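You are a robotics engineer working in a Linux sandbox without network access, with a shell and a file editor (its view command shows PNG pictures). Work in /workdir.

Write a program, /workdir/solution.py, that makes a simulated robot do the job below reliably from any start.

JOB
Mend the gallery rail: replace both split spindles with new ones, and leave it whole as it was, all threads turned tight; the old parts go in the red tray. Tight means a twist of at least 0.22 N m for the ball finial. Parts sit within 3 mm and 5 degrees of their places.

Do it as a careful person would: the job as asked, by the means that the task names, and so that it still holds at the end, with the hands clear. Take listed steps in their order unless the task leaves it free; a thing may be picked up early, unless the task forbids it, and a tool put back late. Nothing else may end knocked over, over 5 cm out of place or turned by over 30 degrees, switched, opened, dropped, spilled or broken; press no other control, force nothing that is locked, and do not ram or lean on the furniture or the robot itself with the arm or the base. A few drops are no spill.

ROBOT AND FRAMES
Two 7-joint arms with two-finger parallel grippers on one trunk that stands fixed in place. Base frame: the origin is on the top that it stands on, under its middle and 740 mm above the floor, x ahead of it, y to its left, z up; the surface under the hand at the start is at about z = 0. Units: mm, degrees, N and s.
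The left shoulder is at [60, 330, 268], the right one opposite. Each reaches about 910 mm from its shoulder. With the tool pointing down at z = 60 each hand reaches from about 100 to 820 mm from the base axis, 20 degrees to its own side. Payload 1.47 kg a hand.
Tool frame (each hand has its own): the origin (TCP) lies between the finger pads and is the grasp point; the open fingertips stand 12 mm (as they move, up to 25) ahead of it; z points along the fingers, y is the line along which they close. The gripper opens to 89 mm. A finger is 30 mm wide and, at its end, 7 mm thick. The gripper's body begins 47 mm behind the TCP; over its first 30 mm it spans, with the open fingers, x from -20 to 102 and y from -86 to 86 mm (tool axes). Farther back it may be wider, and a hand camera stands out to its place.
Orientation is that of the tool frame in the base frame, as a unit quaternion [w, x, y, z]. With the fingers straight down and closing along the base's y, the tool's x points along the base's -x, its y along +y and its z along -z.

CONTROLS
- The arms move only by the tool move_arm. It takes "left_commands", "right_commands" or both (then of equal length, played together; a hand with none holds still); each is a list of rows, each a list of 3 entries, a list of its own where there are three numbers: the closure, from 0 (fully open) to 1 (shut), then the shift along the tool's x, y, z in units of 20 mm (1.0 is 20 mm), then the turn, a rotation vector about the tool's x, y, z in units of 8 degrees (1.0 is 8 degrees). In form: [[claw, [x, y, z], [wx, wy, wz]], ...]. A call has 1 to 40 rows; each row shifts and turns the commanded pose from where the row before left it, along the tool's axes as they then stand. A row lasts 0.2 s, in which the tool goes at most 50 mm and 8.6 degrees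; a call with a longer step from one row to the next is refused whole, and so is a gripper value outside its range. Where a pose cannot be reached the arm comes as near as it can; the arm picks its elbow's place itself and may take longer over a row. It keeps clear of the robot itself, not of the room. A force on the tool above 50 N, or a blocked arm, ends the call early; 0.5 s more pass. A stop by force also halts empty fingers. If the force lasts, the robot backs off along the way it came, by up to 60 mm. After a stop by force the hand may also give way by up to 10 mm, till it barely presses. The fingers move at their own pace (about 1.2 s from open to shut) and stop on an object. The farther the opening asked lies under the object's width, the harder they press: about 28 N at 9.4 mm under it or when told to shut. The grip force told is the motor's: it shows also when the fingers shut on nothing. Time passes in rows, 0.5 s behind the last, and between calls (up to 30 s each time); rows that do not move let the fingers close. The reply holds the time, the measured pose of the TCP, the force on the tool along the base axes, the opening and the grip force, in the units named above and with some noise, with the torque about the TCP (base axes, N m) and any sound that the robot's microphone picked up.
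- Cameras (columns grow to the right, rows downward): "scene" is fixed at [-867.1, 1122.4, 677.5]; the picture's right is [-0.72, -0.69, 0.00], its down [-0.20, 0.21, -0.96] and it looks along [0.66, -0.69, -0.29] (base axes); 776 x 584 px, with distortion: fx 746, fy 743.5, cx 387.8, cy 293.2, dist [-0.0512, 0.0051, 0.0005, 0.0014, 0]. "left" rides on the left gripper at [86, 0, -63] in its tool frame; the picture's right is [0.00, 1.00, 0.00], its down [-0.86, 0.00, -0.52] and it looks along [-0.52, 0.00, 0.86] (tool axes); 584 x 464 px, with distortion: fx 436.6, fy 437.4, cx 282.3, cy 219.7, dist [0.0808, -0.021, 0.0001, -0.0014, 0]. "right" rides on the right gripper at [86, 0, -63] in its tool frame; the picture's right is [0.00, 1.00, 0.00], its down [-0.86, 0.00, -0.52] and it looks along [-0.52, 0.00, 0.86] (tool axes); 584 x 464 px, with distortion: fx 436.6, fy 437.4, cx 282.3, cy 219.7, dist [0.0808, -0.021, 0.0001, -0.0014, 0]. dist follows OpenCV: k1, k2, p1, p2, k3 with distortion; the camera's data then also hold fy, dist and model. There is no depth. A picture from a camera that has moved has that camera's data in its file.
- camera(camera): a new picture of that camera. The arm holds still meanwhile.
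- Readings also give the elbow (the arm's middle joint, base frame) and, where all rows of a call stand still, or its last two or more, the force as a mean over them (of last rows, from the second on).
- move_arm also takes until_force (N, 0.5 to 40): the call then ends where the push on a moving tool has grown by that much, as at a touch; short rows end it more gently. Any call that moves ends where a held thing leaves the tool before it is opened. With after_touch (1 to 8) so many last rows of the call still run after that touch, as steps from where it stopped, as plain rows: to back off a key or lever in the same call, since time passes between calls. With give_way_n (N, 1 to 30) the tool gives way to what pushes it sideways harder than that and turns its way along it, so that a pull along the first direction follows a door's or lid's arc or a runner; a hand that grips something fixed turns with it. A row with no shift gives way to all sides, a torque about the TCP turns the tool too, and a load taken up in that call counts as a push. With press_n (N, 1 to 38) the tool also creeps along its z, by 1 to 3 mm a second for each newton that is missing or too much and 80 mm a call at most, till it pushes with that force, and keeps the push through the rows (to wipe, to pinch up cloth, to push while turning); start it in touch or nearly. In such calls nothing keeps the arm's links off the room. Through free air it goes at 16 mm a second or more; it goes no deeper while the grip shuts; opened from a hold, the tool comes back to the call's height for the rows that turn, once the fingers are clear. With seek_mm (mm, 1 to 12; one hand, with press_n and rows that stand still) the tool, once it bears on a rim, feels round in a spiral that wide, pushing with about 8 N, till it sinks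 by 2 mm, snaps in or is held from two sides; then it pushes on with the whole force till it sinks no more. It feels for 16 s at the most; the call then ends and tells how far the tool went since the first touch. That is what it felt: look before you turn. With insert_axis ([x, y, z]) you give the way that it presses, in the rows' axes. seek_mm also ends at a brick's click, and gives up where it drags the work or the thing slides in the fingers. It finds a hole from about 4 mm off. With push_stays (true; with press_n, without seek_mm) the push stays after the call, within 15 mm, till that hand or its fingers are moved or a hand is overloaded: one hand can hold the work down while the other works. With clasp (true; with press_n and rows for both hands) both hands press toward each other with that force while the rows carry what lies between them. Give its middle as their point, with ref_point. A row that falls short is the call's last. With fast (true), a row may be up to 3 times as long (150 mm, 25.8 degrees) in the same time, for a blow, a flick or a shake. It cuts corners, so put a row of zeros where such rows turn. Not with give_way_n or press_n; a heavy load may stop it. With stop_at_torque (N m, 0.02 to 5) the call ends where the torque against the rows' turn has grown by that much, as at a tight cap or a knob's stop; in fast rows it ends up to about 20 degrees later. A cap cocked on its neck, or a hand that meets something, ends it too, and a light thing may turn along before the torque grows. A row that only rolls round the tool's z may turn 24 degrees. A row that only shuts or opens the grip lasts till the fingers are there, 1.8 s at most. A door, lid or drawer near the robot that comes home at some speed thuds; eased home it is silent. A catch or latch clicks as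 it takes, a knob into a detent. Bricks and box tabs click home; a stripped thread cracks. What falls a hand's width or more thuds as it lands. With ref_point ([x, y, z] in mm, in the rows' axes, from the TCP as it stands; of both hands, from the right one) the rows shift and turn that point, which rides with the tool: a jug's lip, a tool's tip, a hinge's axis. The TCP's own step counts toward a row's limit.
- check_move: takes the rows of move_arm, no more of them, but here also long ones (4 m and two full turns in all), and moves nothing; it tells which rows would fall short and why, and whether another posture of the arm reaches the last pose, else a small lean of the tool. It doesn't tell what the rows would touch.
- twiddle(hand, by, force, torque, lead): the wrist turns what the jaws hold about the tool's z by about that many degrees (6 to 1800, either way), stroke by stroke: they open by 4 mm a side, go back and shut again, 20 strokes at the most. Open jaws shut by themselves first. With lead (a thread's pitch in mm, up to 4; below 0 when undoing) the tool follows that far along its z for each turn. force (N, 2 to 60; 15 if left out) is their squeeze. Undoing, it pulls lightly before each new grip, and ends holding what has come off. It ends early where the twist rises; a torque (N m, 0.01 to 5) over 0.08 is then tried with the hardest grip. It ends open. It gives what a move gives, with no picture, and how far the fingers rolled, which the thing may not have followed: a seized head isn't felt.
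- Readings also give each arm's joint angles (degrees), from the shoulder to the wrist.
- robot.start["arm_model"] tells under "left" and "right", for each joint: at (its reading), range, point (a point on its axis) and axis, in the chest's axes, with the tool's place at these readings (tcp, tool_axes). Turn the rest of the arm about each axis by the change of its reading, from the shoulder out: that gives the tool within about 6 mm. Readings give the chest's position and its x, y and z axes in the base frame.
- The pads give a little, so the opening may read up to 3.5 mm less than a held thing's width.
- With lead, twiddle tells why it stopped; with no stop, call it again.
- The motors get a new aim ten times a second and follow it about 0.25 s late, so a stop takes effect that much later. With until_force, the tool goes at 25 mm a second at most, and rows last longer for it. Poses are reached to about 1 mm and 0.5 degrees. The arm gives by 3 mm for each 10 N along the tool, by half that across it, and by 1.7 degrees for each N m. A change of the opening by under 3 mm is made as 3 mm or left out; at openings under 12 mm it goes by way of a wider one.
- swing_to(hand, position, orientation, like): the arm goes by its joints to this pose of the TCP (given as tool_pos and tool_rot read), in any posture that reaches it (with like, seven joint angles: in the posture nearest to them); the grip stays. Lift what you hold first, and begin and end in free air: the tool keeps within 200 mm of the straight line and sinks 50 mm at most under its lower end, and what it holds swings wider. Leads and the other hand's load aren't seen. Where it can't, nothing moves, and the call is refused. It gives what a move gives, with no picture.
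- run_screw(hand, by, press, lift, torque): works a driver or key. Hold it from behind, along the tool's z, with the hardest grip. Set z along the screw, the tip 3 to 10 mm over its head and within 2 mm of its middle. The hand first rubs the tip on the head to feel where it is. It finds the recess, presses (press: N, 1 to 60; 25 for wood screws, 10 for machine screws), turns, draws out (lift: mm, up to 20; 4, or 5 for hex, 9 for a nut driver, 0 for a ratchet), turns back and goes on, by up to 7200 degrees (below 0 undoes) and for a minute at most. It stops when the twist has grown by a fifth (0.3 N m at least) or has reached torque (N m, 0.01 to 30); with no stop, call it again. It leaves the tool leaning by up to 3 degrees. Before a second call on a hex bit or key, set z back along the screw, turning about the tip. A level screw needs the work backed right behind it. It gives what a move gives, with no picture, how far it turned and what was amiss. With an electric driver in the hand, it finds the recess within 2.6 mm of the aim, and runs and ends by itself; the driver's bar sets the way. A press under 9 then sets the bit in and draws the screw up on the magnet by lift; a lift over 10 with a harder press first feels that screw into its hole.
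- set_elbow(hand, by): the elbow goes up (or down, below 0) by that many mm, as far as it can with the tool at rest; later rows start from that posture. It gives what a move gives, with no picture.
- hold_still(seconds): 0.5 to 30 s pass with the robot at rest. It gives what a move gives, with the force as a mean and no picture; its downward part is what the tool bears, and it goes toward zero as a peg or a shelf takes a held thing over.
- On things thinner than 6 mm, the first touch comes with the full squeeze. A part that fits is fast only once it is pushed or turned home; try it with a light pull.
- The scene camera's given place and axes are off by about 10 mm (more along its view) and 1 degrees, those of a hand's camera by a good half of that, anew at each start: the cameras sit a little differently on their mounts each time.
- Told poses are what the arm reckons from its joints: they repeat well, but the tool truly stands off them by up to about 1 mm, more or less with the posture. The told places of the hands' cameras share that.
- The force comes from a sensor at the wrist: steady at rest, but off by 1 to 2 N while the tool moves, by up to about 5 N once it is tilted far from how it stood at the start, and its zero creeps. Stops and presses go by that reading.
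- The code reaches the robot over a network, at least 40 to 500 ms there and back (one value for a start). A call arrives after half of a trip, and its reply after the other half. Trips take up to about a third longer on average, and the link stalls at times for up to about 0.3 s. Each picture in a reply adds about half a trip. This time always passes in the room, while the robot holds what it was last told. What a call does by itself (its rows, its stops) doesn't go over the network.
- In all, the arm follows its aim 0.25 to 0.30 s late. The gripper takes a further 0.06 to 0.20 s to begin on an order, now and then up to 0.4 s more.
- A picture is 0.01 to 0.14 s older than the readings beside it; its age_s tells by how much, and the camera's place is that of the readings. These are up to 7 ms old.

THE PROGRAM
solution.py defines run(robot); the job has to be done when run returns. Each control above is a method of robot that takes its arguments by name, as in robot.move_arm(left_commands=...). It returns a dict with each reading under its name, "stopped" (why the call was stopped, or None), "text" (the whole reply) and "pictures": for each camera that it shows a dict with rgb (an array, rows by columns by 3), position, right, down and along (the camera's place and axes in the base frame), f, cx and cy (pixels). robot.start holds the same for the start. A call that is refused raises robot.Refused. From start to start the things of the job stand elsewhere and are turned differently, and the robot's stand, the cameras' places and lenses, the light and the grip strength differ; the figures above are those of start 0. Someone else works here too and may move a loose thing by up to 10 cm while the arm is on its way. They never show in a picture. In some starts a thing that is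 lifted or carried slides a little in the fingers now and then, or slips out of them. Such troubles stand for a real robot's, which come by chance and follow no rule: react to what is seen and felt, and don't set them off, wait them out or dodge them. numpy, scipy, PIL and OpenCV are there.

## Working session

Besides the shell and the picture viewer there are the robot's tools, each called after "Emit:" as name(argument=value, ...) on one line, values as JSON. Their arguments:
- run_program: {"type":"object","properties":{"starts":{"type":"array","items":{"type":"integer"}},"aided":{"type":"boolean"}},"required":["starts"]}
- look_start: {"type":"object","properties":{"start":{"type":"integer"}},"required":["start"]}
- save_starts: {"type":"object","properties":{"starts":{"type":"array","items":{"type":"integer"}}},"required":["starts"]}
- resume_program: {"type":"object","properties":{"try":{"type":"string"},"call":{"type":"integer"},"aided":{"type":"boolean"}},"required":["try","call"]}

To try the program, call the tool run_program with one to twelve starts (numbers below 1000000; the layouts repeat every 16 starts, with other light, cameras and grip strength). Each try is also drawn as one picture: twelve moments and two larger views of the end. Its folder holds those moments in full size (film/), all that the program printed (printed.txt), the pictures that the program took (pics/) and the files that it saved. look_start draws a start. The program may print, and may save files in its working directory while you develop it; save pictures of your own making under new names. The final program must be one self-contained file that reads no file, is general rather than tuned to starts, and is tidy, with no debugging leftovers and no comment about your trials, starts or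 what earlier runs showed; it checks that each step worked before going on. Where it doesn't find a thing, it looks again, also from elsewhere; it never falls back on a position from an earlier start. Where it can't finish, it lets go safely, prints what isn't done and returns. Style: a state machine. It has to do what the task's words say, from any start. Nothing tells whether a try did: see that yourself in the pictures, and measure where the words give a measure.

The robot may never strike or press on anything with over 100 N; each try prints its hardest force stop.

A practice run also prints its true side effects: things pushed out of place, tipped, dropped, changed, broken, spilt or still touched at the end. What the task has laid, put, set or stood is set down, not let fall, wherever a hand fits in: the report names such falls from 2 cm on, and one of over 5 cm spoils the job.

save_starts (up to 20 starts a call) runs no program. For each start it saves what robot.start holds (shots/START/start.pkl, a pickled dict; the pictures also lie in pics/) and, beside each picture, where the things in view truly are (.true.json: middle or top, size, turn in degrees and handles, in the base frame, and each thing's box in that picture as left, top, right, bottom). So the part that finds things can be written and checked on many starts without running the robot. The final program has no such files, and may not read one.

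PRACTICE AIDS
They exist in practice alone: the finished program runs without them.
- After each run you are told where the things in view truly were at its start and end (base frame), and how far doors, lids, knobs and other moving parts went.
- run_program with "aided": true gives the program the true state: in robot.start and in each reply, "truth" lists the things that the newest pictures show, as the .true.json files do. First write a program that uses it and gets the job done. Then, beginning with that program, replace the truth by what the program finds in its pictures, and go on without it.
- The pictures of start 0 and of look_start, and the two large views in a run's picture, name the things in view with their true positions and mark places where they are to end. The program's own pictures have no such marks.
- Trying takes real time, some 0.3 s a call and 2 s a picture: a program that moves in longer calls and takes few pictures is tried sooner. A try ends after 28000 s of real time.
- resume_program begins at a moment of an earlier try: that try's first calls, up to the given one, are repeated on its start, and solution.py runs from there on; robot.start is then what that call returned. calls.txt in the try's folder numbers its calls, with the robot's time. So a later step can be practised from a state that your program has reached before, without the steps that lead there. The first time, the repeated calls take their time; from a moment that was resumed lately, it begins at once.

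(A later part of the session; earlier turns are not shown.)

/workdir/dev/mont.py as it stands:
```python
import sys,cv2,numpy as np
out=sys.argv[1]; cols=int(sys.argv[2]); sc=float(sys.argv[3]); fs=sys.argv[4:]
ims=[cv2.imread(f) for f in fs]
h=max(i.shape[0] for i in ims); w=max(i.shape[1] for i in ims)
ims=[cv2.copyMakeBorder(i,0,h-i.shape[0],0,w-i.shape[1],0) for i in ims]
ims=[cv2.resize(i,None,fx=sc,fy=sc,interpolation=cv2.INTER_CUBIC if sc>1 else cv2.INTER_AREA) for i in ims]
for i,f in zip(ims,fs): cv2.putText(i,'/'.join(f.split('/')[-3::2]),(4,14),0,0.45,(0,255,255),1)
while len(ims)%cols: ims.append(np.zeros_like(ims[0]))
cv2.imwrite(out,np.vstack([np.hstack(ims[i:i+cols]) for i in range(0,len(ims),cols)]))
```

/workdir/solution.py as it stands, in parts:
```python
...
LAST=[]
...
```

Emit:
run_program(starts=[0,1,3,4,5,8], aided=true)

```text
start 0: the program ran to its end; ended at 607 s after 131 calls; force stops 0; side effects: none; picture: runs/009_start0/film.png
truly, at the start (base frame, mm): turned spindle middle [205.0, 140.0, 67.0], turned -90.0 degrees; turned spindle middle [242.0, 303.0, 65.0], turned -90.0 degrees; turned spindle middle [205.0, 30.0, 67.0], turned -90.0 degrees; turned spindle middle [242.0, 247.0, 65.0], turned -90.0 degrees; turned spindle middle [205.0, -135.0, 67.0], turned -90.0 degrees; turned spindle middle [205.0, -190.0, 67.0], turned -90.0 degrees; handrail middle [205.0, -25.0, 122.0], turned -90.0 degrees; ball finial middle [205.0, -25.0, 157.0], turned -90.0 degrees; split spindle middle [205.0, 85.0, 67.0], turned -90.0 degrees; split spindle middle [205.0, -80.0, 67.0], turned -90.0 degrees; rail leaflet middle [522.0, -345.0, 133.0], turned -79.0 degrees; gallery rail base middle [205.0, -25.0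, 72.0], turned -90.0 degrees; red tray middle [275.0, -345.0, 20.0], turned -90.0 degrees
truly, at the end (base frame, mm): turned spindle middle [205.0, 140.0, 67.0], turned -90.0 degrees; turned spindle middle [205.0, 86.0, 67.0], turned -90.0 degrees; turned spindle middle [205.0, 30.0, 67.0], turned -90.0 degrees; turned spindle middle [205.0, -80.0, 67.0], turned -86.0 degrees; turned spindle middle [205.0, -135.0, 67.0], turned -90.0 degrees; turned spindle middle [205.0, -190.0, 67.0], turned -90.0 degrees; handrail middle [206.0, -25.0, 122.0], turned -90.0 degrees; ball finial middle [205.0, -25.0, 157.0], turned -110.0 degrees; split spindle middle [287.0, -309.0, 15.0], turned 91.0 degrees; split spindle middle [287.0, -361.0, 15.0], turned 90.0 degrees; scrap tray top [275.0, -345.0, 4.0], turned -90.0 degrees; gallery rail base middle [205.0, -25.0, 72.0], turned -90.0 degrees; rail leaflet middle [522.0, -345.0, 133.0], turned -79.0 degrees; red tray middle [275.0, -345.0, 20.0], turned -90.0 degrees
fingers rolled: -850.0 | strokes: 6
fingers rolled: -720.0 | strokes: 5
fingers rolled: -720.0 | strokes: 5 | stopped: it has come off its thread and is still held
T finial up ('ball f', [204, -24, 209], -91, 1)
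T finial low ('ball f', [399, 205, 38], -91, 1)
T rail up ('handra', [205, -25, 164], -90, 0) ('ball f', [400, 205, 25], -91, 0)
T rail low ('handra', [326, -24, 19], -90, 0)
T split up ('handra', [326, -24, 10], -90, 0) ('split ', [244, -80, 218], -90, 1)
T split low ('split ', [278, -369, 43], 89, 74)
T laid ('split ', [287, -361, 15], 90, 92)
T split up ('split ', [244, 86, 218], -90, 1)
T split low ('split ', [279, -319, 44], 89, 75)
T laid ('split ', [287, -309, 15], 91, 92)
T new up ('turned', [243, 246, 217], -90, 0)
T new low ('turned', [206, -80, 84], -90, 0)
T new in ('turned', [205, -80, 67], -86, 0)
T new up ('turned', [242, 303, 218], -90, 0)
T new low ('turned', [205, 86, 84], -90, 0)
T new in ('turned', [205, 85, 67], -90, 0)
T rail?
T rail over ('handra', [205, -25, 161], -90, 0)
T rail on
T finial?
T finial over ('ball f', [206, -26, 193], -90, 0)
fingers rolled: 1120.0 | strokes: 7
fingers rolled: 900.0 | strokes: 6
fingers rolled: 133.0 | strokes: 3 | stopped: the twist at the wrist rose to the torque asked for
T done

start 1: the program ran to its end; ended at 602 s after 131 calls; force stops 0; side effects: none; picture: runs/009_start1/film.png
truly, at the start (base frame, mm): turned spindle middle [205.0, 140.0, 67.0], turned -90.0 degrees; turned spindle middle [242.0, 303.0, 65.0], turned -90.0 degrees; turned spindle middle [205.0, 30.0, 67.0], turned -90.0 degrees; turned spindle middle [242.0, 247.0, 65.0], turned -90.0 degrees; turned spindle middle [205.0, -135.0, 67.0], turned -90.0 degrees; turned spindle middle [205.0, -190.0, 67.0], turned -90.0 degrees; handrail middle [205.0, -25.0, 122.0], turned -90.0 degrees; ball finial middle [205.0, -25.0, 157.0], turned -90.0 degrees; split spindle middle [205.0, 85.0, 67.0], turned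 -90.0 degrees; split spindle middle [205.0, -80.0, 67.0], turned -90.0 degrees; scrap tray top [275.0, -345.0, 4.0], turned -90.0 degrees; rail leaflet middle [529.0, -299.0, 133.0], turned -94.0 degrees; red tray middle [275.0, -345.0, 20.0], turned -90.0 degrees; gallery rail base middle [205.0, -25.0, 72.0], turned -90.0 degrees
truly, at the end (base frame, mm): turned spindle middle [205.0, 140.0, 67.0], turned -90.0 degrees; turned spindle middle [205.0, 85.0, 67.0], turned -90.0 degrees; turned spindle middle [205.0, 30.0, 67.0], turned -90.0 degrees; turned spindle middle [205.0, -80.0, 67.0], turned -105.0 degrees; turned spindle middle [205.0, -135.0, 67.0], turned -90.0 degrees; turned spindle middle [205.0, -190.0, 67.0], turned -90.0 degrees; handrail middle [205.0, -25.0, 122.0], turned -90.0 degrees; ball finial middle [205.0, -25.0, 157.0], turned -110.0 degrees; split spindle middle [282.0, -310.0, 15.0], turned 92.0 degrees; split spindle middle [284.0, -380.0, 15.0], turned 90.0 degrees; scrap tray top [275.0, -345.0, 4.0], turned -90.0 degrees; gallery rail base middle [205.0, -25.0, 72.0], turned -90.0 degrees; rail leaflet middle [529.0, -299.0, 133.0], turned -94.0 degrees; red tray middle [275.0, -345.0, 20.0], turned -90.0 degrees
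-4.2, 64.1]
   NOTE right 338.3 head pan, tilt: [-4.2, 64.1]
   NOTE left 339.8 head pan, tilt: [-4.2, 64.1]
   NOTE left 341.9 head pan, tilt: [-4.2, 64.1]
   NOTE left 344.5 head pan, tilt: [-4.2, 64.1]
   NOTE left 346.2 head pan, tilt: [-4.2, 64.1]
   NOTE left 348.3 head pan, tilt: [-4.2, 64.1]
   NOTE left 350.2 head pan, tilt: [-4.2, 64.1]
T new up ('turned', [242, 247, 218], -90, 0)
   NOTE left 353.9 head pan, tilt: [-4.2, 64.1]
   NOTE left 355.8 head pan, tilt: [-4.2, 64.1]
T new low ('turned', [206, -80, 86], -103, 1)
   NOTE left 360.3 head pan, tilt: [-4.2, 64.1]
   NOTE left 362.0 head pan, tilt: [-4.2, 64.1]
T new in ('turned', [205, -80, 67], -105, 0)
   NOTE left 363.7 head pan, tilt: [-4.2, 64.1]
   NOTE left 367.4 head pan, tilt: [-4.2, 64.1]
   NOTE left 370.0 head pan, tilt: [-4.2, 64.1]
   NOTE left 371.7 head pan, tilt: [-4.2, 64.1]
   NOTE left 373.9 head pan, tilt: [-4.2, 64.1]
   NOTE left 375.8 head pan, tilt: [-4.2, 64.1]
T new up ('turned', [242, 303, 217], -90, 0)
   NOTE left 378.9 head pan, tilt: [-4.2, 64.1]
   NOTE left 380.7 head pan, tilt: [-4.2, 64.1]
T new low ('turned', [205, 85, 84], -90, 0)
   NOTE left 385.9 head pan, tilt: [-4.2, 64.1]
   NOTE left 387.6 head pan, tilt: [-4.2, 64.1]
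T new in ('turned', [205, 85, 67], -90, 0)
   NOTE left 389.8 head pan, tilt: [-4.2, 64.1]
   NOTE left 393.1 head pan, tilt: [-4.2, 64.1]
T rail?
   NOTE left 396.9 head pan, tilt: [-4.2, 64.1]
   NOTE left 399.2 head pan, tilt: [-4.2, 64.1]
   NOTE left 401.3 head pan, tilt: [-4.2, 64.1]
   NOTE left 403.2 head pan, tilt: [-4.2, 64.1]
   NOTE left 404.6 head pan, tilt: [-4.2, 64.1]
T rail over ('handra', [205, -25, 160], -90, 0)
T rail on
   NOTE left 412.7 head pan, tilt: [-4.2, 64.1]
   NOTE left 414.2 head pan, tilt: [-4.2, 64.1]
   NOTE left 417.6 head pan, tilt: [-4.2, 64.1]
T finial?
   NOTE left 421.4 head pan, tilt: [-4.2, 64.1]
   NOTE left 423.2 head pan, tilt: [-4.2, 64.1]
   NOTE left 425.3 head pan, tilt: [-4.2, 64.1]
   NOTE left 428.4 head pan, tilt: [-4.2, 64.1]
T finial over ('ball f', [204, -25, 192], -93, 0)
   NOTE left 430.6 head pan, tilt: [-4.2, 64.1]
head pan, tilt: [-4.2, 64.1] | fingers rolled: 1120.0 | strokes: 7
head pan, tilt: [-4.2, 64.1] | fingers rolled: 900.0 | strokes: 6
head pan, tilt: [-4.2, 64.1] | fingers rolled: 134.0 | strokes: 3 | stopped: the twist at the wrist rose to the torque asked for
   NOTE left 596.3 head pan, tilt: [-4.2, 64.1]
   NOTE left 601.2 head pan, tilt: [-4.2, 64.1]
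T done

start 3: the program ran to its end; ended at 582 s after 131 calls; force stops 0; side effects: none; picture: runs/009_start3/film.png
truly, at the start (base frame, mm): turned spindle middle [205.0, 240.0, 67.0], turned -90.0 degrees; turned spindle middle [242.0, 403.0, 65.0], turned -90.0 degrees; turned spindle middle [205.0, 130.0, 67.0], turned -90.0 degrees; turned spindle middle [242.0, 347.0, 65.0], turned -90.0 degrees; turned spindle middle [205.0, -35.0, 67.0], turned -90.0 degrees; turned spindle middle [205.0, -90.0, 67.0], turned -90.0 degrees; handrail middle [205.0, 75.0, 122.0], turned -90.0 degrees; ball finial middle [205.0, 75.0, 157.0], turned -90.0 degrees; split spindle middle [205.0, 185.0, 67.0], turned -90.0 degrees; split spindle middle [205.0, 20.0, 67.0], turned -90.0 degrees; scrap tray top [275.0, -245.0, 4.0], turned -90.0 degrees; rail leaflet middle [557.0, -134.0, 133.0], turned -89.0 degrees; gallery rail base middle [205.0, 75.0, 72.0], turned -90.0 degrees; red tray middle [275.0, -245.0, 20.0], turned -90.0 degrees
truly, at the end (base frame, mm): turned spindle middle [205.0, 241.0, 67.0], turned -90.0 degrees; turned spindle middle [205.0, 186.0, 67.0], turned -90.0 degrees; turned spindle middle [205.0, 131.0, 67.0], turned -90.0 degrees; turned spindle middle [205.0, 20.0, 67.0], turned -76.0 degrees; turned spindle middle [205.0, -34.0, 67.0], turned -90.0 degrees; turned spindle middle [204.0, -90.0, 67.0], turned -90.0 degrees; handrail middle [205.0, 76.0, 122.0], turned -90.0 degrees; ball finial middle [205.0, 75.0, 157.0], turned -114.0 degrees; split spindle middle [284.0, -216.0, 15.0], turned 92.0 degrees; split spindle middle [284.0, -265.0, 15.0], turned 91.0 degrees; scrap tray top [275.0, -245.0,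 4.0], turned -90.0 degrees; gallery rail base middle [205.0, 75.0, 72.0], turned -90.0 degrees; red tray middle [275.0, -245.0, 20.0], turned -90.0 degrees; rail leaflet middle [557.0, -134.0, 133.0], turned -89.0 degrees
fingers rolled: -870.0 | strokes: 6
fingers rolled: -720.0 | strokes: 5
fingers rolled: -720.0 | strokes: 5 | stopped: it has come off its thread and is still held
T finial up ('ball f', [205, 75, 206], -90, 1)
T finial low ('ball f', [400, 304, 37], -90, 1)
T rail up ('handra', [205, 73, 164], -90, 0) ('ball f', [400, 305, 25], -90, 0)
T rail low ('handra', [324, 75, 20], -90, 0)
T split up ('handra', [325, 73, 10], -90, 0) ('split ', [244, 20, 218], -90, 0)
T split low ('split ', [277, -270, 44], 90, 75)
T laid ('split ', [284, -265, 15], 91, 92)
T split up ('split ', [245, 185, 217], -90, 1)
T split low ('split ', [277, -219, 44], 90, 75)
T laid ('split ', [284, -216, 15], 92, 92)
T new up ('turned', [242, 347, 217], -90, 1)
T new low ('turned', [205, 20, 85], -76, 1)
T new in ('turned', [205, 20, 67], -75, 0)
T new up ('turned', [242, 403, 217], -90, 0)
T new low ('turned', [206, 186, 86], -90, 0)
T new in ('turned', [205, 185, 67], -89, 0)
T rail?
T rail over ('handra', [205, 76, 161], -91, 0)
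T rail on
T finial?
T finial over ('ball f', [205, 74, 195], -90, 1)
fingers rolled: 1170.0 | strokes: 7
fingers rolled: 900.0 | strokes: 6
fingers rolled: 108.0 | strokes: 3 | stopped: the twist at the wrist rose to the torque asked for
T done

start 4: the program ran to its end; ended at 571 s after 131 calls; force stops 0; side effects: none; picture: runs/009_start4/film.png
truly, at the start (base frame, mm): turned spindle middle [205.0, 240.0, 67.0], turned -90.0 degrees; turned spindle middle [242.0, 403.0, 65.0], turned -90.0 degrees; turned spindle middle [205.0, 130.0, 67.0], turned -90.0 degrees; turned spindle middle [242.0, 347.0, 65.0], turned -90.0 degrees; turned spindle middle [205.0, -35.0, 67.0], turned -90.0 degrees; turned spindle middle [205.0, -90.0, 67.0], turned -90.0 degrees; handrail middle [205.0, 75.0, 122.0], turned -90.0 degrees; ball finial middle [205.0, 75.0, 157.0], turned -90.0 degrees; split spindle middle [205.0, 185.0, 67.0], turned -90.0 degrees; split spindle middle [205.0, 20.0, 67.0], turned -90.0 degrees; scrap tray top [275.0, -245.0, 4.0], turned -90.0 degrees; rail leaflet middle [551.0, -217.0, 133.0], turned -107.0 degrees; gallery rail base middle [205.0, 75.0, 72.0], turned -90.0 degrees; red tray middle [275.0, -245.0, 20.0], turned -90.0 degrees
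truly, at the end (base frame, mm): turned spindle middle [205.0, 241.0, 67.0], turned -90.0 degrees; turned spindle middle [205.0, 185.0, 67.0], turned -90.0 degrees; turned spindle middle [205.0, 130.0, 67.0], turned -90.0 degrees; turned spindle middle [205.0, 21.0, 67.0], turned -89.0 degrees; turned spindle middle [205.0, -34.0, 67.0], turned -90.0 degrees; turned spindle middle [205.0, -90.0, 67.0], turned -90.0 degrees; handrail middle [205.0, 75.0, 122.0], turned -90.0 degrees; ball finial middle [205.0, 75.0, 157.0], turned -116.0 degrees; split spindle middle [284.0, -223.0, 15.0], turned 90.0 degrees; split spindle middle [284.0, -279.0, 15.0], turned 89.0 degrees; scrap tray top [275.0, -245.0, 4.0], turned -90.0 degrees; gallery rail base middle [205.0, 75.0, 72.0], turned -90.0 degrees; red tray middle [275.0, -245.0, 20.0], turned -90.0 degrees; rail leaflet middle [551.0, -217.0, 133.0], turned -107.0 degrees
 90, 92)
   NOTE right 319.6 head pan, tilt: [2.4, 64.2]
   NOTE right 322.6 head pan, tilt: [2.4, 64.2]
   NOTE left 323.9 head pan, tilt: [2.4, 64.2]
   NOTE left 325.7 head pan, tilt: [2.4, 64.2]
   NOTE left 328.1 head pan, tilt: [2.4, 64.2]
   NOTE left 329.6 head pan, tilt: [2.4, 64.2]
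   NOTE left 331.4 head pan, tilt: [2.4, 64.2]
   NOTE left 333.0 head pan, tilt: [2.4, 64.2]
T new up ('turned', [242, 346, 217], -90, 0)
   NOTE left 335.9 head pan, tilt: [2.4, 64.2]
   NOTE left 337.6 head pan, tilt: [2.4, 64.2]
T new low ('turned', [204, 22, 84], -90, 0)
   NOTE left 341.9 head pan, tilt: [2.4, 64.2]
   NOTE left 343.4 head pan, tilt: [2.4, 64.2]
T new in ('turned', [205, 21, 67], -89, 0)
   NOTE left 344.3 head pan, tilt: [2.4, 64.2]
   NOTE left 347.5 head pan, tilt: [2.4, 64.2]
   NOTE left 349.9 head pan, tilt: [2.4, 64.2]
   NOTE left 351.3 head pan, tilt: [2.4, 64.2]
   NOTE left 353.2 head pan, tilt: [2.4, 64.2]
   NOTE left 354.8 head pan, tilt: [2.4, 64.2]
T new up ('turned', [241, 403, 216], -90, 0)
   NOTE left 357.2 head pan, tilt: [2.4, 64.2]
   NOTE left 358.9 head pan, tilt: [2.4, 64.2]
T new low ('turned', [204, 185, 85], -90, 0)
   NOTE left 363.1 head pan, tilt: [2.4, 64.2]
   NOTE left 364.5 head pan, tilt: [2.4, 64.2]
T new in ('turned', [205, 185, 67], -90, 0)
   NOTE left 366.0 head pan, tilt: [2.4, 64.2]
   NOTE left 369.1 head pan, tilt: [2.4, 64.2]
T rail?
   NOTE left 372.2 head pan, tilt: [2.4, 64.2]
   NOTE left 373.8 head pan, tilt: [2.4, 64.2]
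   NOTE left 375.6 head pan, tilt: [2.4, 64.2]
   NOTE left 377.3 head pan, tilt: [2.4, 64.2]
   NOTE left 378.5 head pan, tilt: [2.4, 64.2]
T rail over ('handra', [205, 75, 161], -90, 0)
T rail on
   NOTE left 385.2 head pan, tilt: [2.4, 64.2]
   NOTE left 386.4 head pan, tilt: [2.4, 64.2]
   NOTE left 389.5 head pan, tilt: [2.4, 64.2]
T finial?
   NOTE left 392.6 head pan, tilt: [2.4, 64.2]
   NOTE left 394.2 head pan, tilt: [2.4, 64.2]
   NOTE left 396.0 head pan, tilt: [2.4, 64.2]
   NOTE left 398.9 head pan, tilt: [2.4, 64.2]
T finial over ('ball f', [204, 75, 194], -92, 1)
   NOTE left 400.6 head pan, tilt: [2.4, 64.2]
head pan, tilt: [2.4, 64.2] | fingers rolled: 1170.0 | strokes: 7
head pan, tilt: [2.4, 64.2] | fingers rolled: 900.0 | strokes: 6
head pan, tilt: [2.4, 64.2] | fingers rolled: 107.0 | strokes: 3 | stopped: the twist at the wrist rose to the torque asked for
   NOTE left 566.3 head pan, tilt: [2.4, 64.2]
   NOTE left 571.1 head pan, tilt: [2.4, 64.2]
T done

start 5: the program ran to its end; ended at 579 s after 131 calls; force stops 0; side effects: none; picture: runs/009_start5/film.png
truly, at the start (base frame, mm): turned spindle middle [205.0, 240.0, 67.0], turned -90.0 degrees; turned spindle middle [242.0, 403.0, 65.0], turned -90.0 degrees; turned spindle middle [205.0, 130.0, 67.0], turned -90.0 degrees; turned spindle middle [242.0, 347.0, 65.0], turned -90.0 degrees; turned spindle middle [205.0, -35.0, 67.0], turned -90.0 degrees; turned spindle middle [205.0, -90.0, 67.0], turned -90.0 degrees; handrail middle [205.0, 75.0, 122.0], turned -90.0 degrees; ball finial middle [205.0, 75.0, 157.0], turned -90.0 degrees; split spindle middle [205.0, 185.0, 67.0], turned -90.0 degrees; split spindle middle [205.0, 20.0, 67.0], turned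 -90.0 degrees; scrap tray top [275.0, -245.0, 4.0], turned -90.0 degrees; gallery rail base middle [205.0, 75.0, 72.0], turned -90.0 degrees; rail leaflet middle [556.0, -185.0, 133.0], turned -92.0 degrees; red tray middle [275.0, -245.0, 20.0], turned -90.0 degrees
truly, at the end (base frame, mm): turned spindle middle [206.0, 241.0, 67.0], turned -90.0 degrees; turned spindle middle [205.0, 186.0, 67.0], turned -100.0 degrees; turned spindle middle [205.0, 130.0, 67.0], turned -90.0 degrees; turned spindle middle [205.0, 20.0, 67.0], turned -90.0 degrees; turned spindle middle [205.0, -35.0, 67.0], turned -90.0 degrees; turned spindle middle [204.0, -90.0, 67.0], turned -90.0 degrees; handrail middle [205.0, 75.0, 122.0], turned -90.0 degrees; ball finial middle [205.0, 75.0, 157.0], turned -108.0 degrees; split spindle middle [289.0, -219.0, 15.0], turned 91.0 degrees; split spindle middle [281.0, -280.0, 15.0], turned 89.0 degrees; scrap tray top [275.0, -245.0, 4.0], turned -90.0 degrees; gallery rail base middle [205.0, 75.0, 72.0], turned -90.0 degrees; red tray middle [275.0, -245.0, 20.0], turned -90.0 degrees; rail leaflet middle [556.0, -185.0, 133.0], turned -92.0 degrees
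91, 92)
   NOTE right 322.6 head pan, tilt: [2.8, 64.3]
   NOTE right 325.7 head pan, tilt: [2.8, 64.3]
   NOTE left 327.2 head pan, tilt: [2.8, 64.3]
   NOTE left 329.1 head pan, tilt: [2.8, 64.3]
   NOTE left 331.6 head pan, tilt: [2.8, 64.3]
   NOTE left 333.1 head pan, tilt: [2.8, 64.3]
   NOTE left 335.0 head pan, tilt: [2.8, 64.3]
   NOTE left 336.7 head pan, tilt: [2.8, 64.3]
T new up ('turned', [242, 347, 217], -90, 1)
   NOTE left 339.8 head pan, tilt: [2.8, 64.3]
   NOTE left 341.4 head pan, tilt: [2.8, 64.3]
T new low ('turned', [205, 20, 84], -90, 0)
   NOTE left 345.0 head pan, tilt: [2.8, 64.3]
   NOTE left 346.5 head pan, tilt: [2.8, 64.3]
T new in ('turned', [204, 20, 67], -90, 0)
   NOTE left 347.7 head pan, tilt: [2.8, 64.3]
   NOTE left 351.8 head pan, tilt: [2.8, 64.3]
   NOTE left 354.2 head pan, tilt: [2.8, 64.3]
   NOTE left 355.9 head pan, tilt: [2.8, 64.3]
   NOTE left 357.8 head pan, tilt: [2.8, 64.3]
   NOTE left 360.3 head pan, tilt: [2.8, 64.3]
T new up ('turned', [241, 403, 216], -90, 0)
   NOTE left 362.8 head pan, tilt: [2.8, 64.3]
   NOTE left 364.4 head pan, tilt: [2.8, 64.3]
T new low ('turned', [206, 185, 84], -90, 1)
   NOTE left 367.9 head pan, tilt: [2.8, 64.3]
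   NOTE left 369.5 head pan, tilt: [2.8, 64.3]
T new in ('turned', [205, 185, 67], -100, 0)
   NOTE left 371.2 head pan, tilt: [2.8, 64.3]
   NOTE left 374.4 head pan, tilt: [2.8, 64.3]
T rail?
   NOTE left 377.8 head pan, tilt: [2.8, 64.3]
   NOTE left 379.4 head pan, tilt: [2.8, 64.3]
   NOTE left 381.4 head pan, tilt: [2.8, 64.3]
   NOTE left 382.9 head pan, tilt: [2.8, 64.3]
   NOTE left 384.2 head pan, tilt: [2.8, 64.3]
T rail over ('handra', [205, 75, 160], -90, 0)
T rail on
   NOTE left 391.0 head pan, tilt: [2.8, 64.3]
   NOTE left 392.3 head pan, tilt: [2.8, 64.3]
   NOTE left 396.1 head pan, tilt: [2.8, 64.3]
T finial?
   NOTE left 399.5 head pan, tilt: [2.8, 64.3]
   NOTE left 401.2 head pan, tilt: [2.8, 64.3]
   NOTE left 403.9 head pan, tilt: [2.8, 64.3]
   NOTE left 406.8 head pan, tilt: [2.8, 64.3]
T finial over ('ball f', [203, 75, 194], -92, 0)
   NOTE left 408.9 head pan, tilt: [2.8, 64.3]
head pan, tilt: [2.8, 64.3] | fingers rolled: 1170.0 | strokes: 7
head pan, tilt: [2.8, 64.3] | fingers rolled: 900.0 | strokes: 6
head pan, tilt: [2.8, 64.3] | fingers rolled: 119.0 | strokes: 3 | stopped: the twist at the wrist rose to the torque asked for
   NOTE left 573.9 head pan, tilt: [2.8, 64.3]
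   NOTE left 578.6 head pan, tilt: [2.8, 64.3]
T done

start 8: the program ran to its end; ended at 404 s after 113 calls; force stops 0; side effects: none; picture: runs/009_start8/film.png
truly, at the start (base frame, mm): turned spindle middle [205.0, 190.0, 67.0], turned -90.0 degrees; turned spindle middle [242.0, 353.0, 65.0], turned -90.0 degrees; turned spindle middle [205.0, 80.0, 67.0], turned -90.0 degrees; turned spindle middle [242.0, 297.0, 65.0], turned -90.0 degrees; turned spindle middle [205.0, -85.0, 67.0], turned -90.0 degrees; turned spindle middle [205.0, -140.0, 67.0], turned -90.0 degrees; handrail middle [205.0, 25.0, 122.0], turned -90.0 degrees; ball finial middle [205.0, 25.0, 157.0], turned -90.0 degrees; split spindle middle [205.0, 135.0, 67.0], turned -90.0 degrees; split spindle middle [205.0, -30.0, 67.0], turned -90.0 degrees; scrap tray top [275.0, -295.0, 4.0], turned -90.0 degrees; rail leaflet middle [528.0, -320.0, 133.0], turned -97.0 degrees; gallery rail base middle [205.0, 25.0, 72.0], turned -90.0 degrees; red tray middle [275.0, -295.0, 20.0], turned -90.0 degrees
truly, at the end (base frame, mm): turned spindle middle [205.0, 191.0, 67.0], turned -90.0 degrees; turned spindle middle [205.0, 136.0, 67.0], turned -91.0 degrees; turned spindle middle [205.0, 81.0, 67.0], turned -90.0 degrees; turned spindle middle [205.0, -29.0, 67.0], turned -90.0 degrees; turned spindle middle [205.0, -85.0, 67.0], turned -90.0 degrees; turned spindle middle [205.0, -140.0, 67.0], turned -90.0 degrees; handrail middle [329.0, 26.0, 10.0], turned -94.0 degrees; ball finial middle [400.0, 255.0, 25.0], turned -104.0 degrees; split spindle middle [286.0, -283.0, 15.0], turned 87.0 degrees; split spindle middle [255.0, -319.0, 15.0], turned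 91.0 degrees; scrap tray top [276.0, -295.0, 4.0], turned -90.0 degrees; gallery rail base middle [205.0, 26.0, 72.0], turned -90.0 degrees; red tray middle [276.0, -295.0, 20.0], turned -90.0 degrees; rail leaflet middle [528.0, -320.0, 133.0], turned -97.0 degrees
fingers rolled: -860.0 | strokes: 6
fingers rolled: -720.0 | strokes: 5
fingers rolled: -720.0 | strokes: 5 | stopped: it has come off its thread and is still held
T finial up ('ball f', [204, 24, 205], -91, 1)
T finial low ('ball f', [400, 255, 36], -103, 1)
T rail up ('handra', [206, 25, 164], -90, 0) ('ball f', [400, 255, 25], -104, 0)
T rail low ('handra', [324, 24, 19], -90, 0)
T split up ('handra', [325, 24, 10], -90, 0) ('split ', [245, -30, 192], -105, 1)
T split low ('split ', [254, -320, 35], 85, 71)
T laid ('split ', [255, -319, 15], 91, 92)
T split up ('split ', [245, 135, 217], -90, 1)
T split low ('split ', [277, -271, 44], 91, 75)
T laid ('split ', [286, -283, 15], 87, 92)
T new up ('turned', [242, 298, 216], -90, 0)
T new low ('turned', [205, -29, 85], -90, 0)
T new in ('turned', [205, -29, 67], -90, 0)
T new up ('turned', [242, 352, 217], -90, 0)
T new low ('turned', [205, 135, 85], -90, 0)
T new in ('turned', [205, 136, 67], -91, 0)
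T rail?
   NOTE left 399.7 stopped in row 5 (left hand): the held thing left the tool; the commanded pose is now the measured one
STOPPED stopped in row 5 (left hand): the held thing left the tool; the commanded pose is now the measured one
T end ('handra', [329, 26, 10], -94, 0)
```

```bash
cd /workdir; ls runs runs/009*
```

```text
runs:
002_start2
003_start2
004_start2
005_start2
006_start2
007_start2
008_start2
009_start0
009_start1
009_start3
009_start4
009_start5
009_start8

runs/009_start0:
calls.txt
film
film.png
log.txt
pics
printed.txt
solution.py

runs/009_start1:
calls.txt
film
film.png
log.txt
pics
printed.txt
solution.py

runs/009_start3:
calls.txt
film
film.png
log.txt
pics
printed.txt
solution.py

runs/009_start4:
calls.txt
film
film.png
log.txt
pics
printed.txt
solution.py

runs/009_start5:
calls.txt
film
film.png
log.txt
pics
printed.txt
solution.py

runs/009_start8:
calls.txt
film
film.png
log.txt
pics
printed.txt
solution.py
```

```bash
cd /workdir; grep -E "right" runs/009_start8/log.txt | sed -n 8,16p | cut -c1-150; tail -3 runs/009_start8/log.txt | cut -c1-170; for s in 0 1 3 4 5 8; do grep -E "grip 0" runs/009_start$s/log.txt | sed -E 's/.*(open=[0-9.]+ gf=[0-9.]+).*/\1/' | tr '\n' ' '; echo; done; f=($(ls runs/009_start8/pics/*right.png)); g=($(ls runs/009_start8/pics/*left.png)); python3 dev/mont.py view/m.png 3 0.8 ${f[1]} ${f[2]} ${f[3]} ${g[1]} ${g[2]} ${g[3]} ${g[8]} ${g[9]} ${g[-2]}
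```

```text
[271.9] right go [209.9 -30.  107.4]: p=[210.2 -30.1 107.6] rv=[ 0.  54.8  0. ] F=[ 0.2 -0.3  0.1] T=[ 0.03  0.   -0.01] open=38.0 gf=0.0 q=[14, 20, 2
[273.5] right grip 0: p=[210.  -30.2 107.4] rv=[ 0.  54.8 -0.1] F=[ 0.2 -0.3  0.1] T=[ 0.02  0.02 -0.01] open=18.4 gf=27.6 q=[14, 20, 28, 125, 26, 81,
[275.6] right go [210.  -30.2 137.4]: p=[209.9 -30.4 137.2] rv=[ 0.  54.8  0. ] F=[-0.1 -0.4 -0.4] T=[ 0.05 -0.01 -0.02] open=17.9 gf=27.3 q=[13, 16, 
[277.5] right go [249.9 -30.4 257.2]: p=[250.2 -30.9 257.3] rv=[ 0.  54.8 -0.1] F=[ 0.  -0.3 -0.1] T=[ 0.02 -0.03  0.  ] open=18.4 gf=27.3 q=[10, 11, 
[281.5] right go [ 315. -320.  250.]: p=[ 315.7 -318.8  248.5] rv=[ 0.4 -0.1 90.2] F=[-0.3  0.2 -0.5] T=[-0.01 -0.04  0.01] open=17.9 gf=28.2 q=[7, -4
[284.7] right go [ 315. -320.  200.]: p=[ 315.8 -321.2  200.6] rv=[ 31.3   0.4 177.3] F=[ 0.  -0.2 -0.2] T=[ 0.04 -0.02  0.01] open=17.9 gf=27.8 q=[31
[286.6] right go [ 315. -320.   60.]: p=[ 314.3 -319.3   59. ] rv=[ 31.5   0.2 177.2] F=[ 0.1 -0.4 -0.4] T=[0.08 0.   0.  ] open=17.9 gf=27.7 q=[33, -
[291.2] right go [ 315. -320.   15.]: p=[ 315.8 -319.    32.7] rv=[ -30.9    0.2 -177.2] F=[-0.2  0.1  1.3] T=[ 0.03 -0.02  0.  ] open=17.9 gf=28.2 q=
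[292.7] right grip 38: p=[ 315.8 -319.1   32.7] rv=[ -30.9    0.2 -177.2] F=[ 0.  -0.2 -0.1] T=[ 0.05 -0.01  0.  ] open=38.0 gf=0.1 q=[68, -4, -67, 15
[392.6] left go [325.  25. 200.]: p=[325.1  24.6 200.9] rv=[  0.   -0.4 -89.8] F=[0.7 0.2 1.1] T=[-0.02  0.11  0.  ] open=69.9 gf=0.1 q=[22, -12, 26, 133, 6, 58, -46] sto
[396.4] left go [325.   24.   25.5]: p=[325.4  24.8  25.4] rv=[  0.    0.  -89.9] F=[0.8 0.2 0.3] T=[-0.03  0.13  0.  ] open=69.9 gf=0.0 q=[23, 12, 25, 142, -11, 27, -32]
[398.0] left grip 0: p=[325.4  24.9  25.7] rv=[  0.    0.  -89.9] F=[0.5 0.  0.3] T=[-0.02  0.09 -0.02] open=39.1 gf=27.5 q=[23, 12, 25, 143, -11, 27, -32] stop=None pics
open=38.8 gf=27.3 open=18.4 gf=28.3 open=18.8 gf=28.1 open=18.4 gf=27.9 open=18.4 gf=28.0 open=38.8 gf=26.9 open=33.2 gf=28.2 
open=38.7 gf=28.3 open=18.7 gf=28.1 open=18.5 gf=27.3 open=18.5 gf=27.8 open=18.5 gf=28.3 open=38.7 gf=27.1 open=33.2 gf=27.6 
open=38.8 gf=27.4 open=18.4 gf=27.7 open=18.4 gf=27.9 open=18.4 gf=28.4 open=18.4 gf=27.8 open=39.3 gf=27.1 open=33.2 gf=27.5 
open=38.6 gf=27.7 open=18.7 gf=27.6 open=18.3 gf=27.8 open=18.3 gf=28.2 open=18.3 gf=27.3 open=38.6 gf=28.2 open=33.1 gf=28.2 
open=38.8 gf=27.7 open=18.4 gf=27.6 open=18.4 gf=28.0 open=18.4 gf=27.9 open=18.4 gf=27.7 open=38.8 gf=28.2 open=33.2 gf=27.7 
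open=38.9 gf=27.2 open=18.4 gf=27.6 open=18.4 gf=28.2 open=18.4 gf=27.5 open=18.4 gf=28.2 open=39.1 gf=27.5 
```

View /workdir/view/m.png

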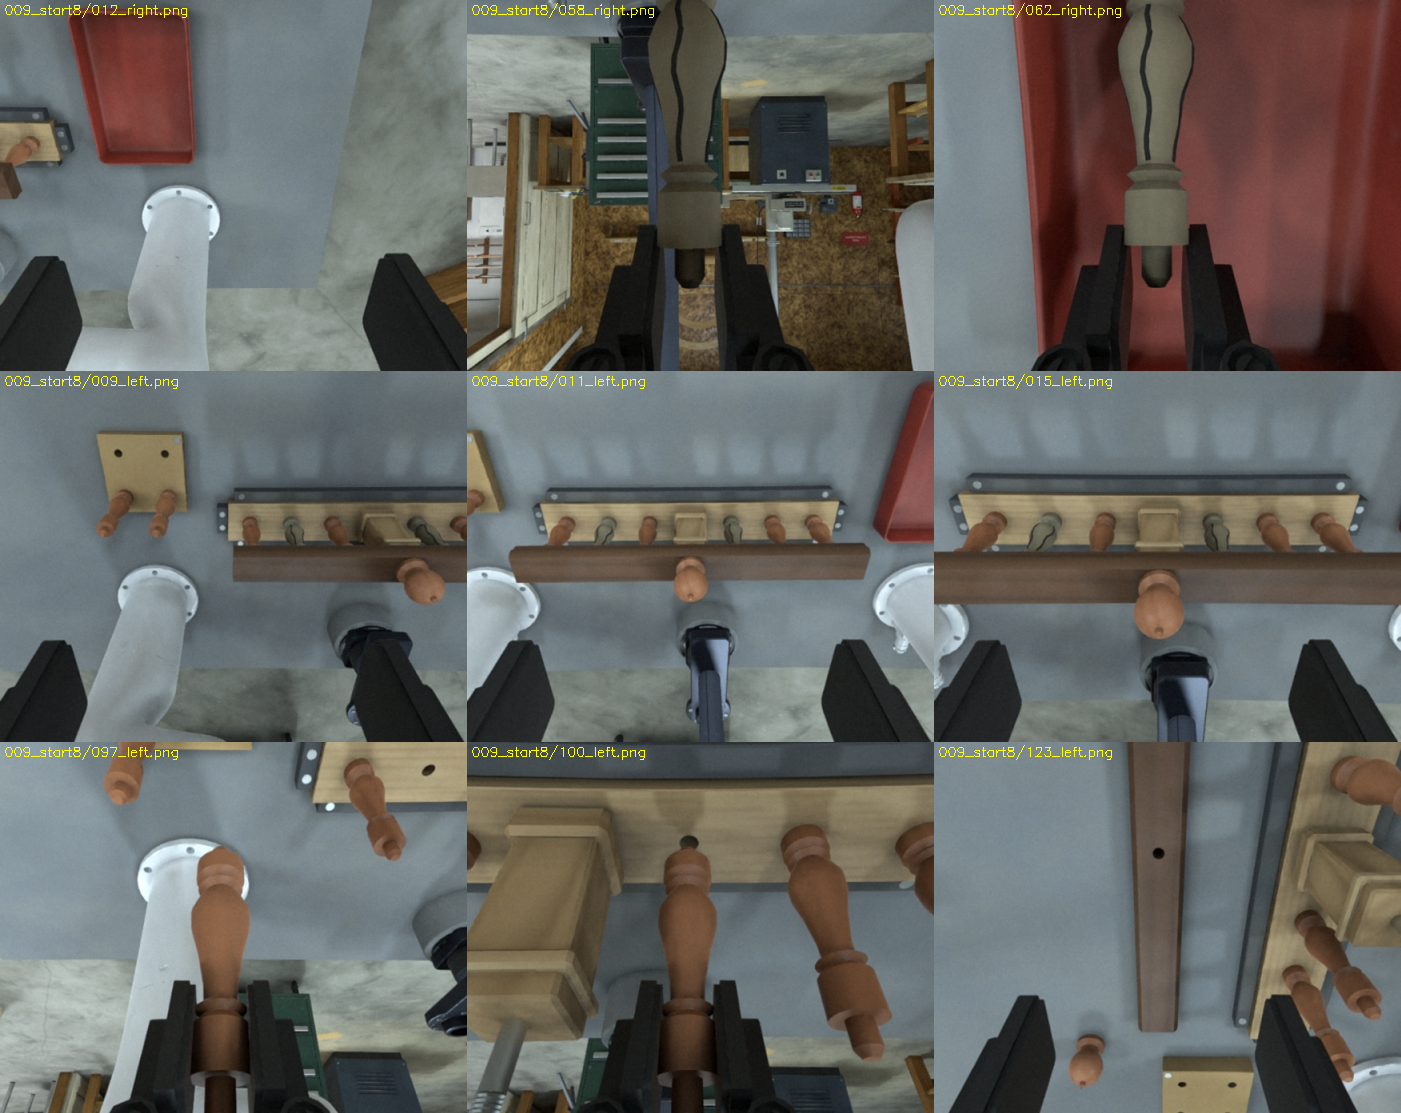

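```bash
cd /workdir; cat > dev/a2.py <<'EOF'
import numpy as np, pickle
from scipy.spatial.transform import Rotation as Rot
LOG=open('log.txt','w'); DATA=[]
def log(*a): print(*a,file=LOG,flush=True)
def q2R(q): return Rot.from_quat([q[1],q[2],q[3],q[0]]).as_matrix()
def down(yaw,pitch=0):
    a=np.radians(yaw)
    R=np.array([[np.cos(a),np.sin(a),0],[np.sin(a),-np.cos(a),0],[0,0,-1.]])
    return R@Rot.from_rotvec([0,-np.radians(pitch),0]).as_matrix()
class Stop(Exception): pass
SEEN={}; LAST=[]
def note(r,tag):
    out=[]
    for t in r['truth']:
        if 'centre' not in t: continue
        SEEN[t['name']]=np.array(t['centre'])
        if not any(n==t['name'] and np.abs(np.array(c)-t['centre']).max()<2 and abs(tl-t['tilt'])<2 and abs(y-t['yaw'])<3 for n,c,tl,y in LAST):
            LAST.append((t['name'],t['centre'],t['tilt'],t['yaw'])); out.append((t['name'][:6],[int(v) for v in t['centre']],int(t['yaw']),t['tilt']))
    if tag!='start' and out: log('T',tag,*out)
class Arm:
    def __init__(s,robot,side):
        s.robot=robot; s.side=side; s.s=1 if side=='left' else -1; s.claw=0.; s.take(robot.start); s.reset(); s.yaw=-180*s.s; s.pitch=0
    def reset(s): s.cp,s.cR=s.p,s.R
    def take(s,r):
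        s.r=r; s.p=np.array(r[s.side+'_tool_pos'],float); s.R=q2R(r[s.side+'_tool_rot'])
        s.F=np.array(r[s.side+'_force']); s.open=r[s.side+'_opening']; s.q=r[s.side+'_joint angles']; return r
    def send(s,rows,**k):
        r=s.take(s.robot.move_arm(**{s.side+'_commands':rows},**k))
        if r['stopped'] and 'as was asked' not in r['stopped']:
            s.reset(); log('STOP',s.side,r['t'],s.p,r['stopped'],[l for l in r['text'].split('\n') if 'sound' in l or 'micro' in l]); raise Stop()
        return r
    def go(s,p,yaw=None,pitch=None,step=30,**k):
        yaw=s.yaw if yaw is None else yaw; pitch=s.pitch if pitch is None else pitch; p=np.array(p,float)
        n=int(max(1,np.ceil(np.linalg.norm(p-s.cp)/step),np.ceil(np.hypot(yaw-s.yaw,pitch-s.pitch)/7.5)))
        rows=[]; a,A=s.cp,s.cR
        for u in np.arange(1,n+1)/n:
            b=s.cp+(p-s.cp)*u; B=down(s.yaw+(yaw-s.yaw)*u,s.pitch+(pitch-s.pitch)*u)
            rows.append([s.claw,(A.T@(b-a)/20).tolist(),(Rot.from_matrix(A.T@B).as_rotvec(degrees=True)/8).tolist()]); a,A=b,B
        s.yaw,s.pitch=yaw,pitch
        for i in range(0,n,40):
            r=s.send(rows[i:i+40],**k)
            if r['stopped']: break
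        if r['stopped'] or np.linalg.norm(s.p-p)>3: s.reset()
        else: s.cp=p+0.25*(s.p-p); s.cR=A@Rot.from_rotvec(0.25*Rot.from_matrix(A.T@s.R).as_rotvec()).as_matrix()
        log(f"[{r['t']:.0f}] {s.side} go {p.round(1)} {yaw} {pitch} err={(s.p-p).round(1)} {Rot.from_matrix(A.T@s.R).as_rotvec(degrees=True).round(1)} F={s.F} o={s.open} q={np.round(s.q).astype(int).tolist()}", 'touch' if r['stopped'] else '')
        note(r,'mv')
    def grip(s,mm):
        s.claw=float(np.clip(1-mm/89,0,1)); s.send([[s.claw,[0,0,0],[0,0,0]]]); log('grip',mm,s.open)
    def look(s,tag):
        r=s.robot.camera(camera=s.side); c=r['pictures'][s.side]; note(r,tag)
        DATA.append(dict(tag=tag,side=s.side,pic=c,p=s.p,R=s.R,open=s.open,truth=r['truth']))
    def view(s,t,yaw,slant,dist,tag):
        R=down(yaw,slant-31.25); cam=np.array(t)-dist*(R@[-0.519,0,0.855]); s.go(cam-R@[86,0,-63],yaw,slant-31.25); s.look(tag)
    def rest(s): s.go([s.p[0],s.p[1],max(s.p[2],330)]); s.go([300,s.s*430,380],0,0)
def run(robot):
    L=Arm(robot,'left'); Rr=Arm(robot,'right')
    try: job(robot,L,Rr)
    except Stop: log('GAVE UP')
    finally: pickle.dump(DATA,open('data.pkl','wb'))
def dropped(A,tag):
    p=A.p.copy(); note(A.robot.hold_still(seconds=3),'fell'); A.grip(89); A.go([p[0],p[1],330]); t=[np.clip(p[0],230,330),p[1],0]
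    A.view(t,0,15,450,tag+' lost'); A.view(t,-90*A.s,20,420,tag+' lost'); A.view(t,-180*A.s,15,450,tag+' lost'); A.rest()
def job(robot,L,Rr):
    note(robot.start,'start'); cx,cy,_=SEEN['ball finial']
    for A in (L,Rr): A.go([A.p[0],A.p[1],400]); A.go([300,A.s*430,400])
    for A in (Rr,L):
        s=A.s
        A.view([280,s*300,0],-180*s,15,480,'over'); A.view([280,0,0],-180*s,15,480,'over')
        c=[cx,cy,70]
        A.view(c,-180*s,22,340,'cal'); A.view(c,-90*s,31,340,'cal'); A.view(c,0,31,330,'cal'); A.view(c,0,50,290,'cal')
        A.view([300,cy+s*50,0],0,15,470,'over'); A.view([300,cy+s*280,0],0,15,470,'over')
        A.rest()
    L.go([cx,cy,260],0,0); L.grip(60); L.go([cx,cy,200]); L.look('finial on')
    L.go([cx,cy,159],step=10); L.grip(0); L.look('finial held')
    for i in range(5):
        r=L.take(robot.twiddle(hand='left',by=-1800,force=30,lead=-1.25)); log(r['stopped'],r['fingers rolled'],L.p)
        if r['stopped'] and 'off' in r['stopped']: break
    L.reset(); L.claw=1.; L.yaw=(np.degrees(np.arctan2(L.R[1,0],L.R[0,0]))+200)%360-200
    fp=[400,cy+200]; finial=True
    try:
        L.go([cx,cy,200],step=10); L.go([cx,cy,200],0,0); L.look('finial up')
        L.go(fp+[200]); L.go(fp+[55]); L.look('finial low')
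        L.go(fp+[15],step=2,until_force=3); L.grip(60); L.go(fp+[200])
    except Stop: dropped(L,'finial'); finial=False; L.grip(60)
    L.go([cx+30,cy,240],0,0); L.look('stud')
    L.go([cx,cy,200],-90); L.look('rail on'); L.go([cx,cy,137],step=10); L.grip(0); L.look('rail held')
    try:
        L.go([cx,cy,180],step=5); L.look('rail up')
        L.go([325,cy,180]); L.go([325,cy,45]); L.look('rail low')
        L.go([325,cy,10],step=2,until_force=3); L.grip(60); L.go([325,cy,250])
    except Stop: dropped(L,'rail'); return
    L.view([cx,cy,70],0,35,330,'open rail'); L.rest()
    for k,dy in enumerate([-55,110]):
      try:
        Rr.grip(38); R=down(0,55); g=np.array([cx,cy+dy,100.])-R[:,2]*3
        Rr.go([330,cy-200,300],0,30); Rr.go(g-R[:,2]*60+[0,0,60],0,55); Rr.go(g-R[:,2]*60); Rr.look('split before'); Rr.go(g,step=10); Rr.grip(0); Rr.look('split held')
        Rr.go(g+[0,0,30],step=5); Rr.go(g+[60,0,50]); Rr.look('split up')
        t=SEEN.get('red tray',[275,cy-320]); tp=np.array([t[0]+40,t[1]+(25 if k else -25),0])
        Rr.go([330,cy+dy,200],0,20); Rr.go(tp+[0,0,200],90,0); Rr.go(tp+[0,0,180],180,-20); Rr.look('tray'); Rr.go(tp+[0,0,70]); Rr.look('split low')
        Rr.go(tp+[0,0,15],step=2,until_force=2); Rr.grip(38); Rr.go(tp+[0,0,250],180,0); Rr.look('laid'); Rr.go([330,cy-250,300],90,0)
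      except Stop: dropped(Rr,'split')
    Rr.rest(); ok=True
    for sy,dy in [(272,-55),(328,110)]:
      try:
        L.grip(38); L.go([242,cy+sy,260],0,20)
        L.go([242,cy+sy,160]); L.look('new before'); L.go([242,cy+sy,98],step=10); L.grip(0); L.look('new held')
        L.go([242,cy+sy,125],step=5); L.go([290,cy+sy,150]); L.look('new up'); L.go([290,cy+dy,160])
        L.go([cx,cy+dy,130]); L.look('new low')
        L.go([cx,cy+dy,92],step=2,until_force=5); L.look('new in'); L.grip(38); L.go([cx,cy+dy,200]); L.look('new done')
      except Stop: dropped(L,'new'); ok=False
    L.grip(70)
    L.go([325,cy,200],-90,0); L.look('rail parked'); h=SEEN['handrail']
    try:
        L.go([h[0],h[1],80]); L.look('rail parked'); h=SEEN['handrail']
        L.go([h[0],h[1],25],step=15); L.grip(0); L.look('rail held'); L.go([h[0],h[1],185]); L.look('rail up')
        L.go([cx,cy,185]); L.look('rail over')
        L.go([cx,cy,130],step=2,until_force=6); L.look('rail seated'); L.grip(70); L.go([cx,cy,220])
    except Stop: dropped(L,'rail'); return
    if not finial: return
    try:
        L.go(fp+[200],0); L.look('finial parked'); f=SEEN['ball finial']; L.go([f[0],f[1],80]); L.look('finial parked'); f=SEEN['ball finial']
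        L.go([f[0],f[1],27],step=15); L.grip(0); L.look('finial held'); L.go([f[0],f[1],195]); L.go([cx,cy,195]); L.look('finial over'); L.go([cx,cy,178],step=5)
        L.go([cx,cy,155],step=1,until_force=3); L.look('finial start')
    except Stop: dropped(L,'finial')
EOF
cp dev/a2.py solution.py
```

```text
(no output)
```

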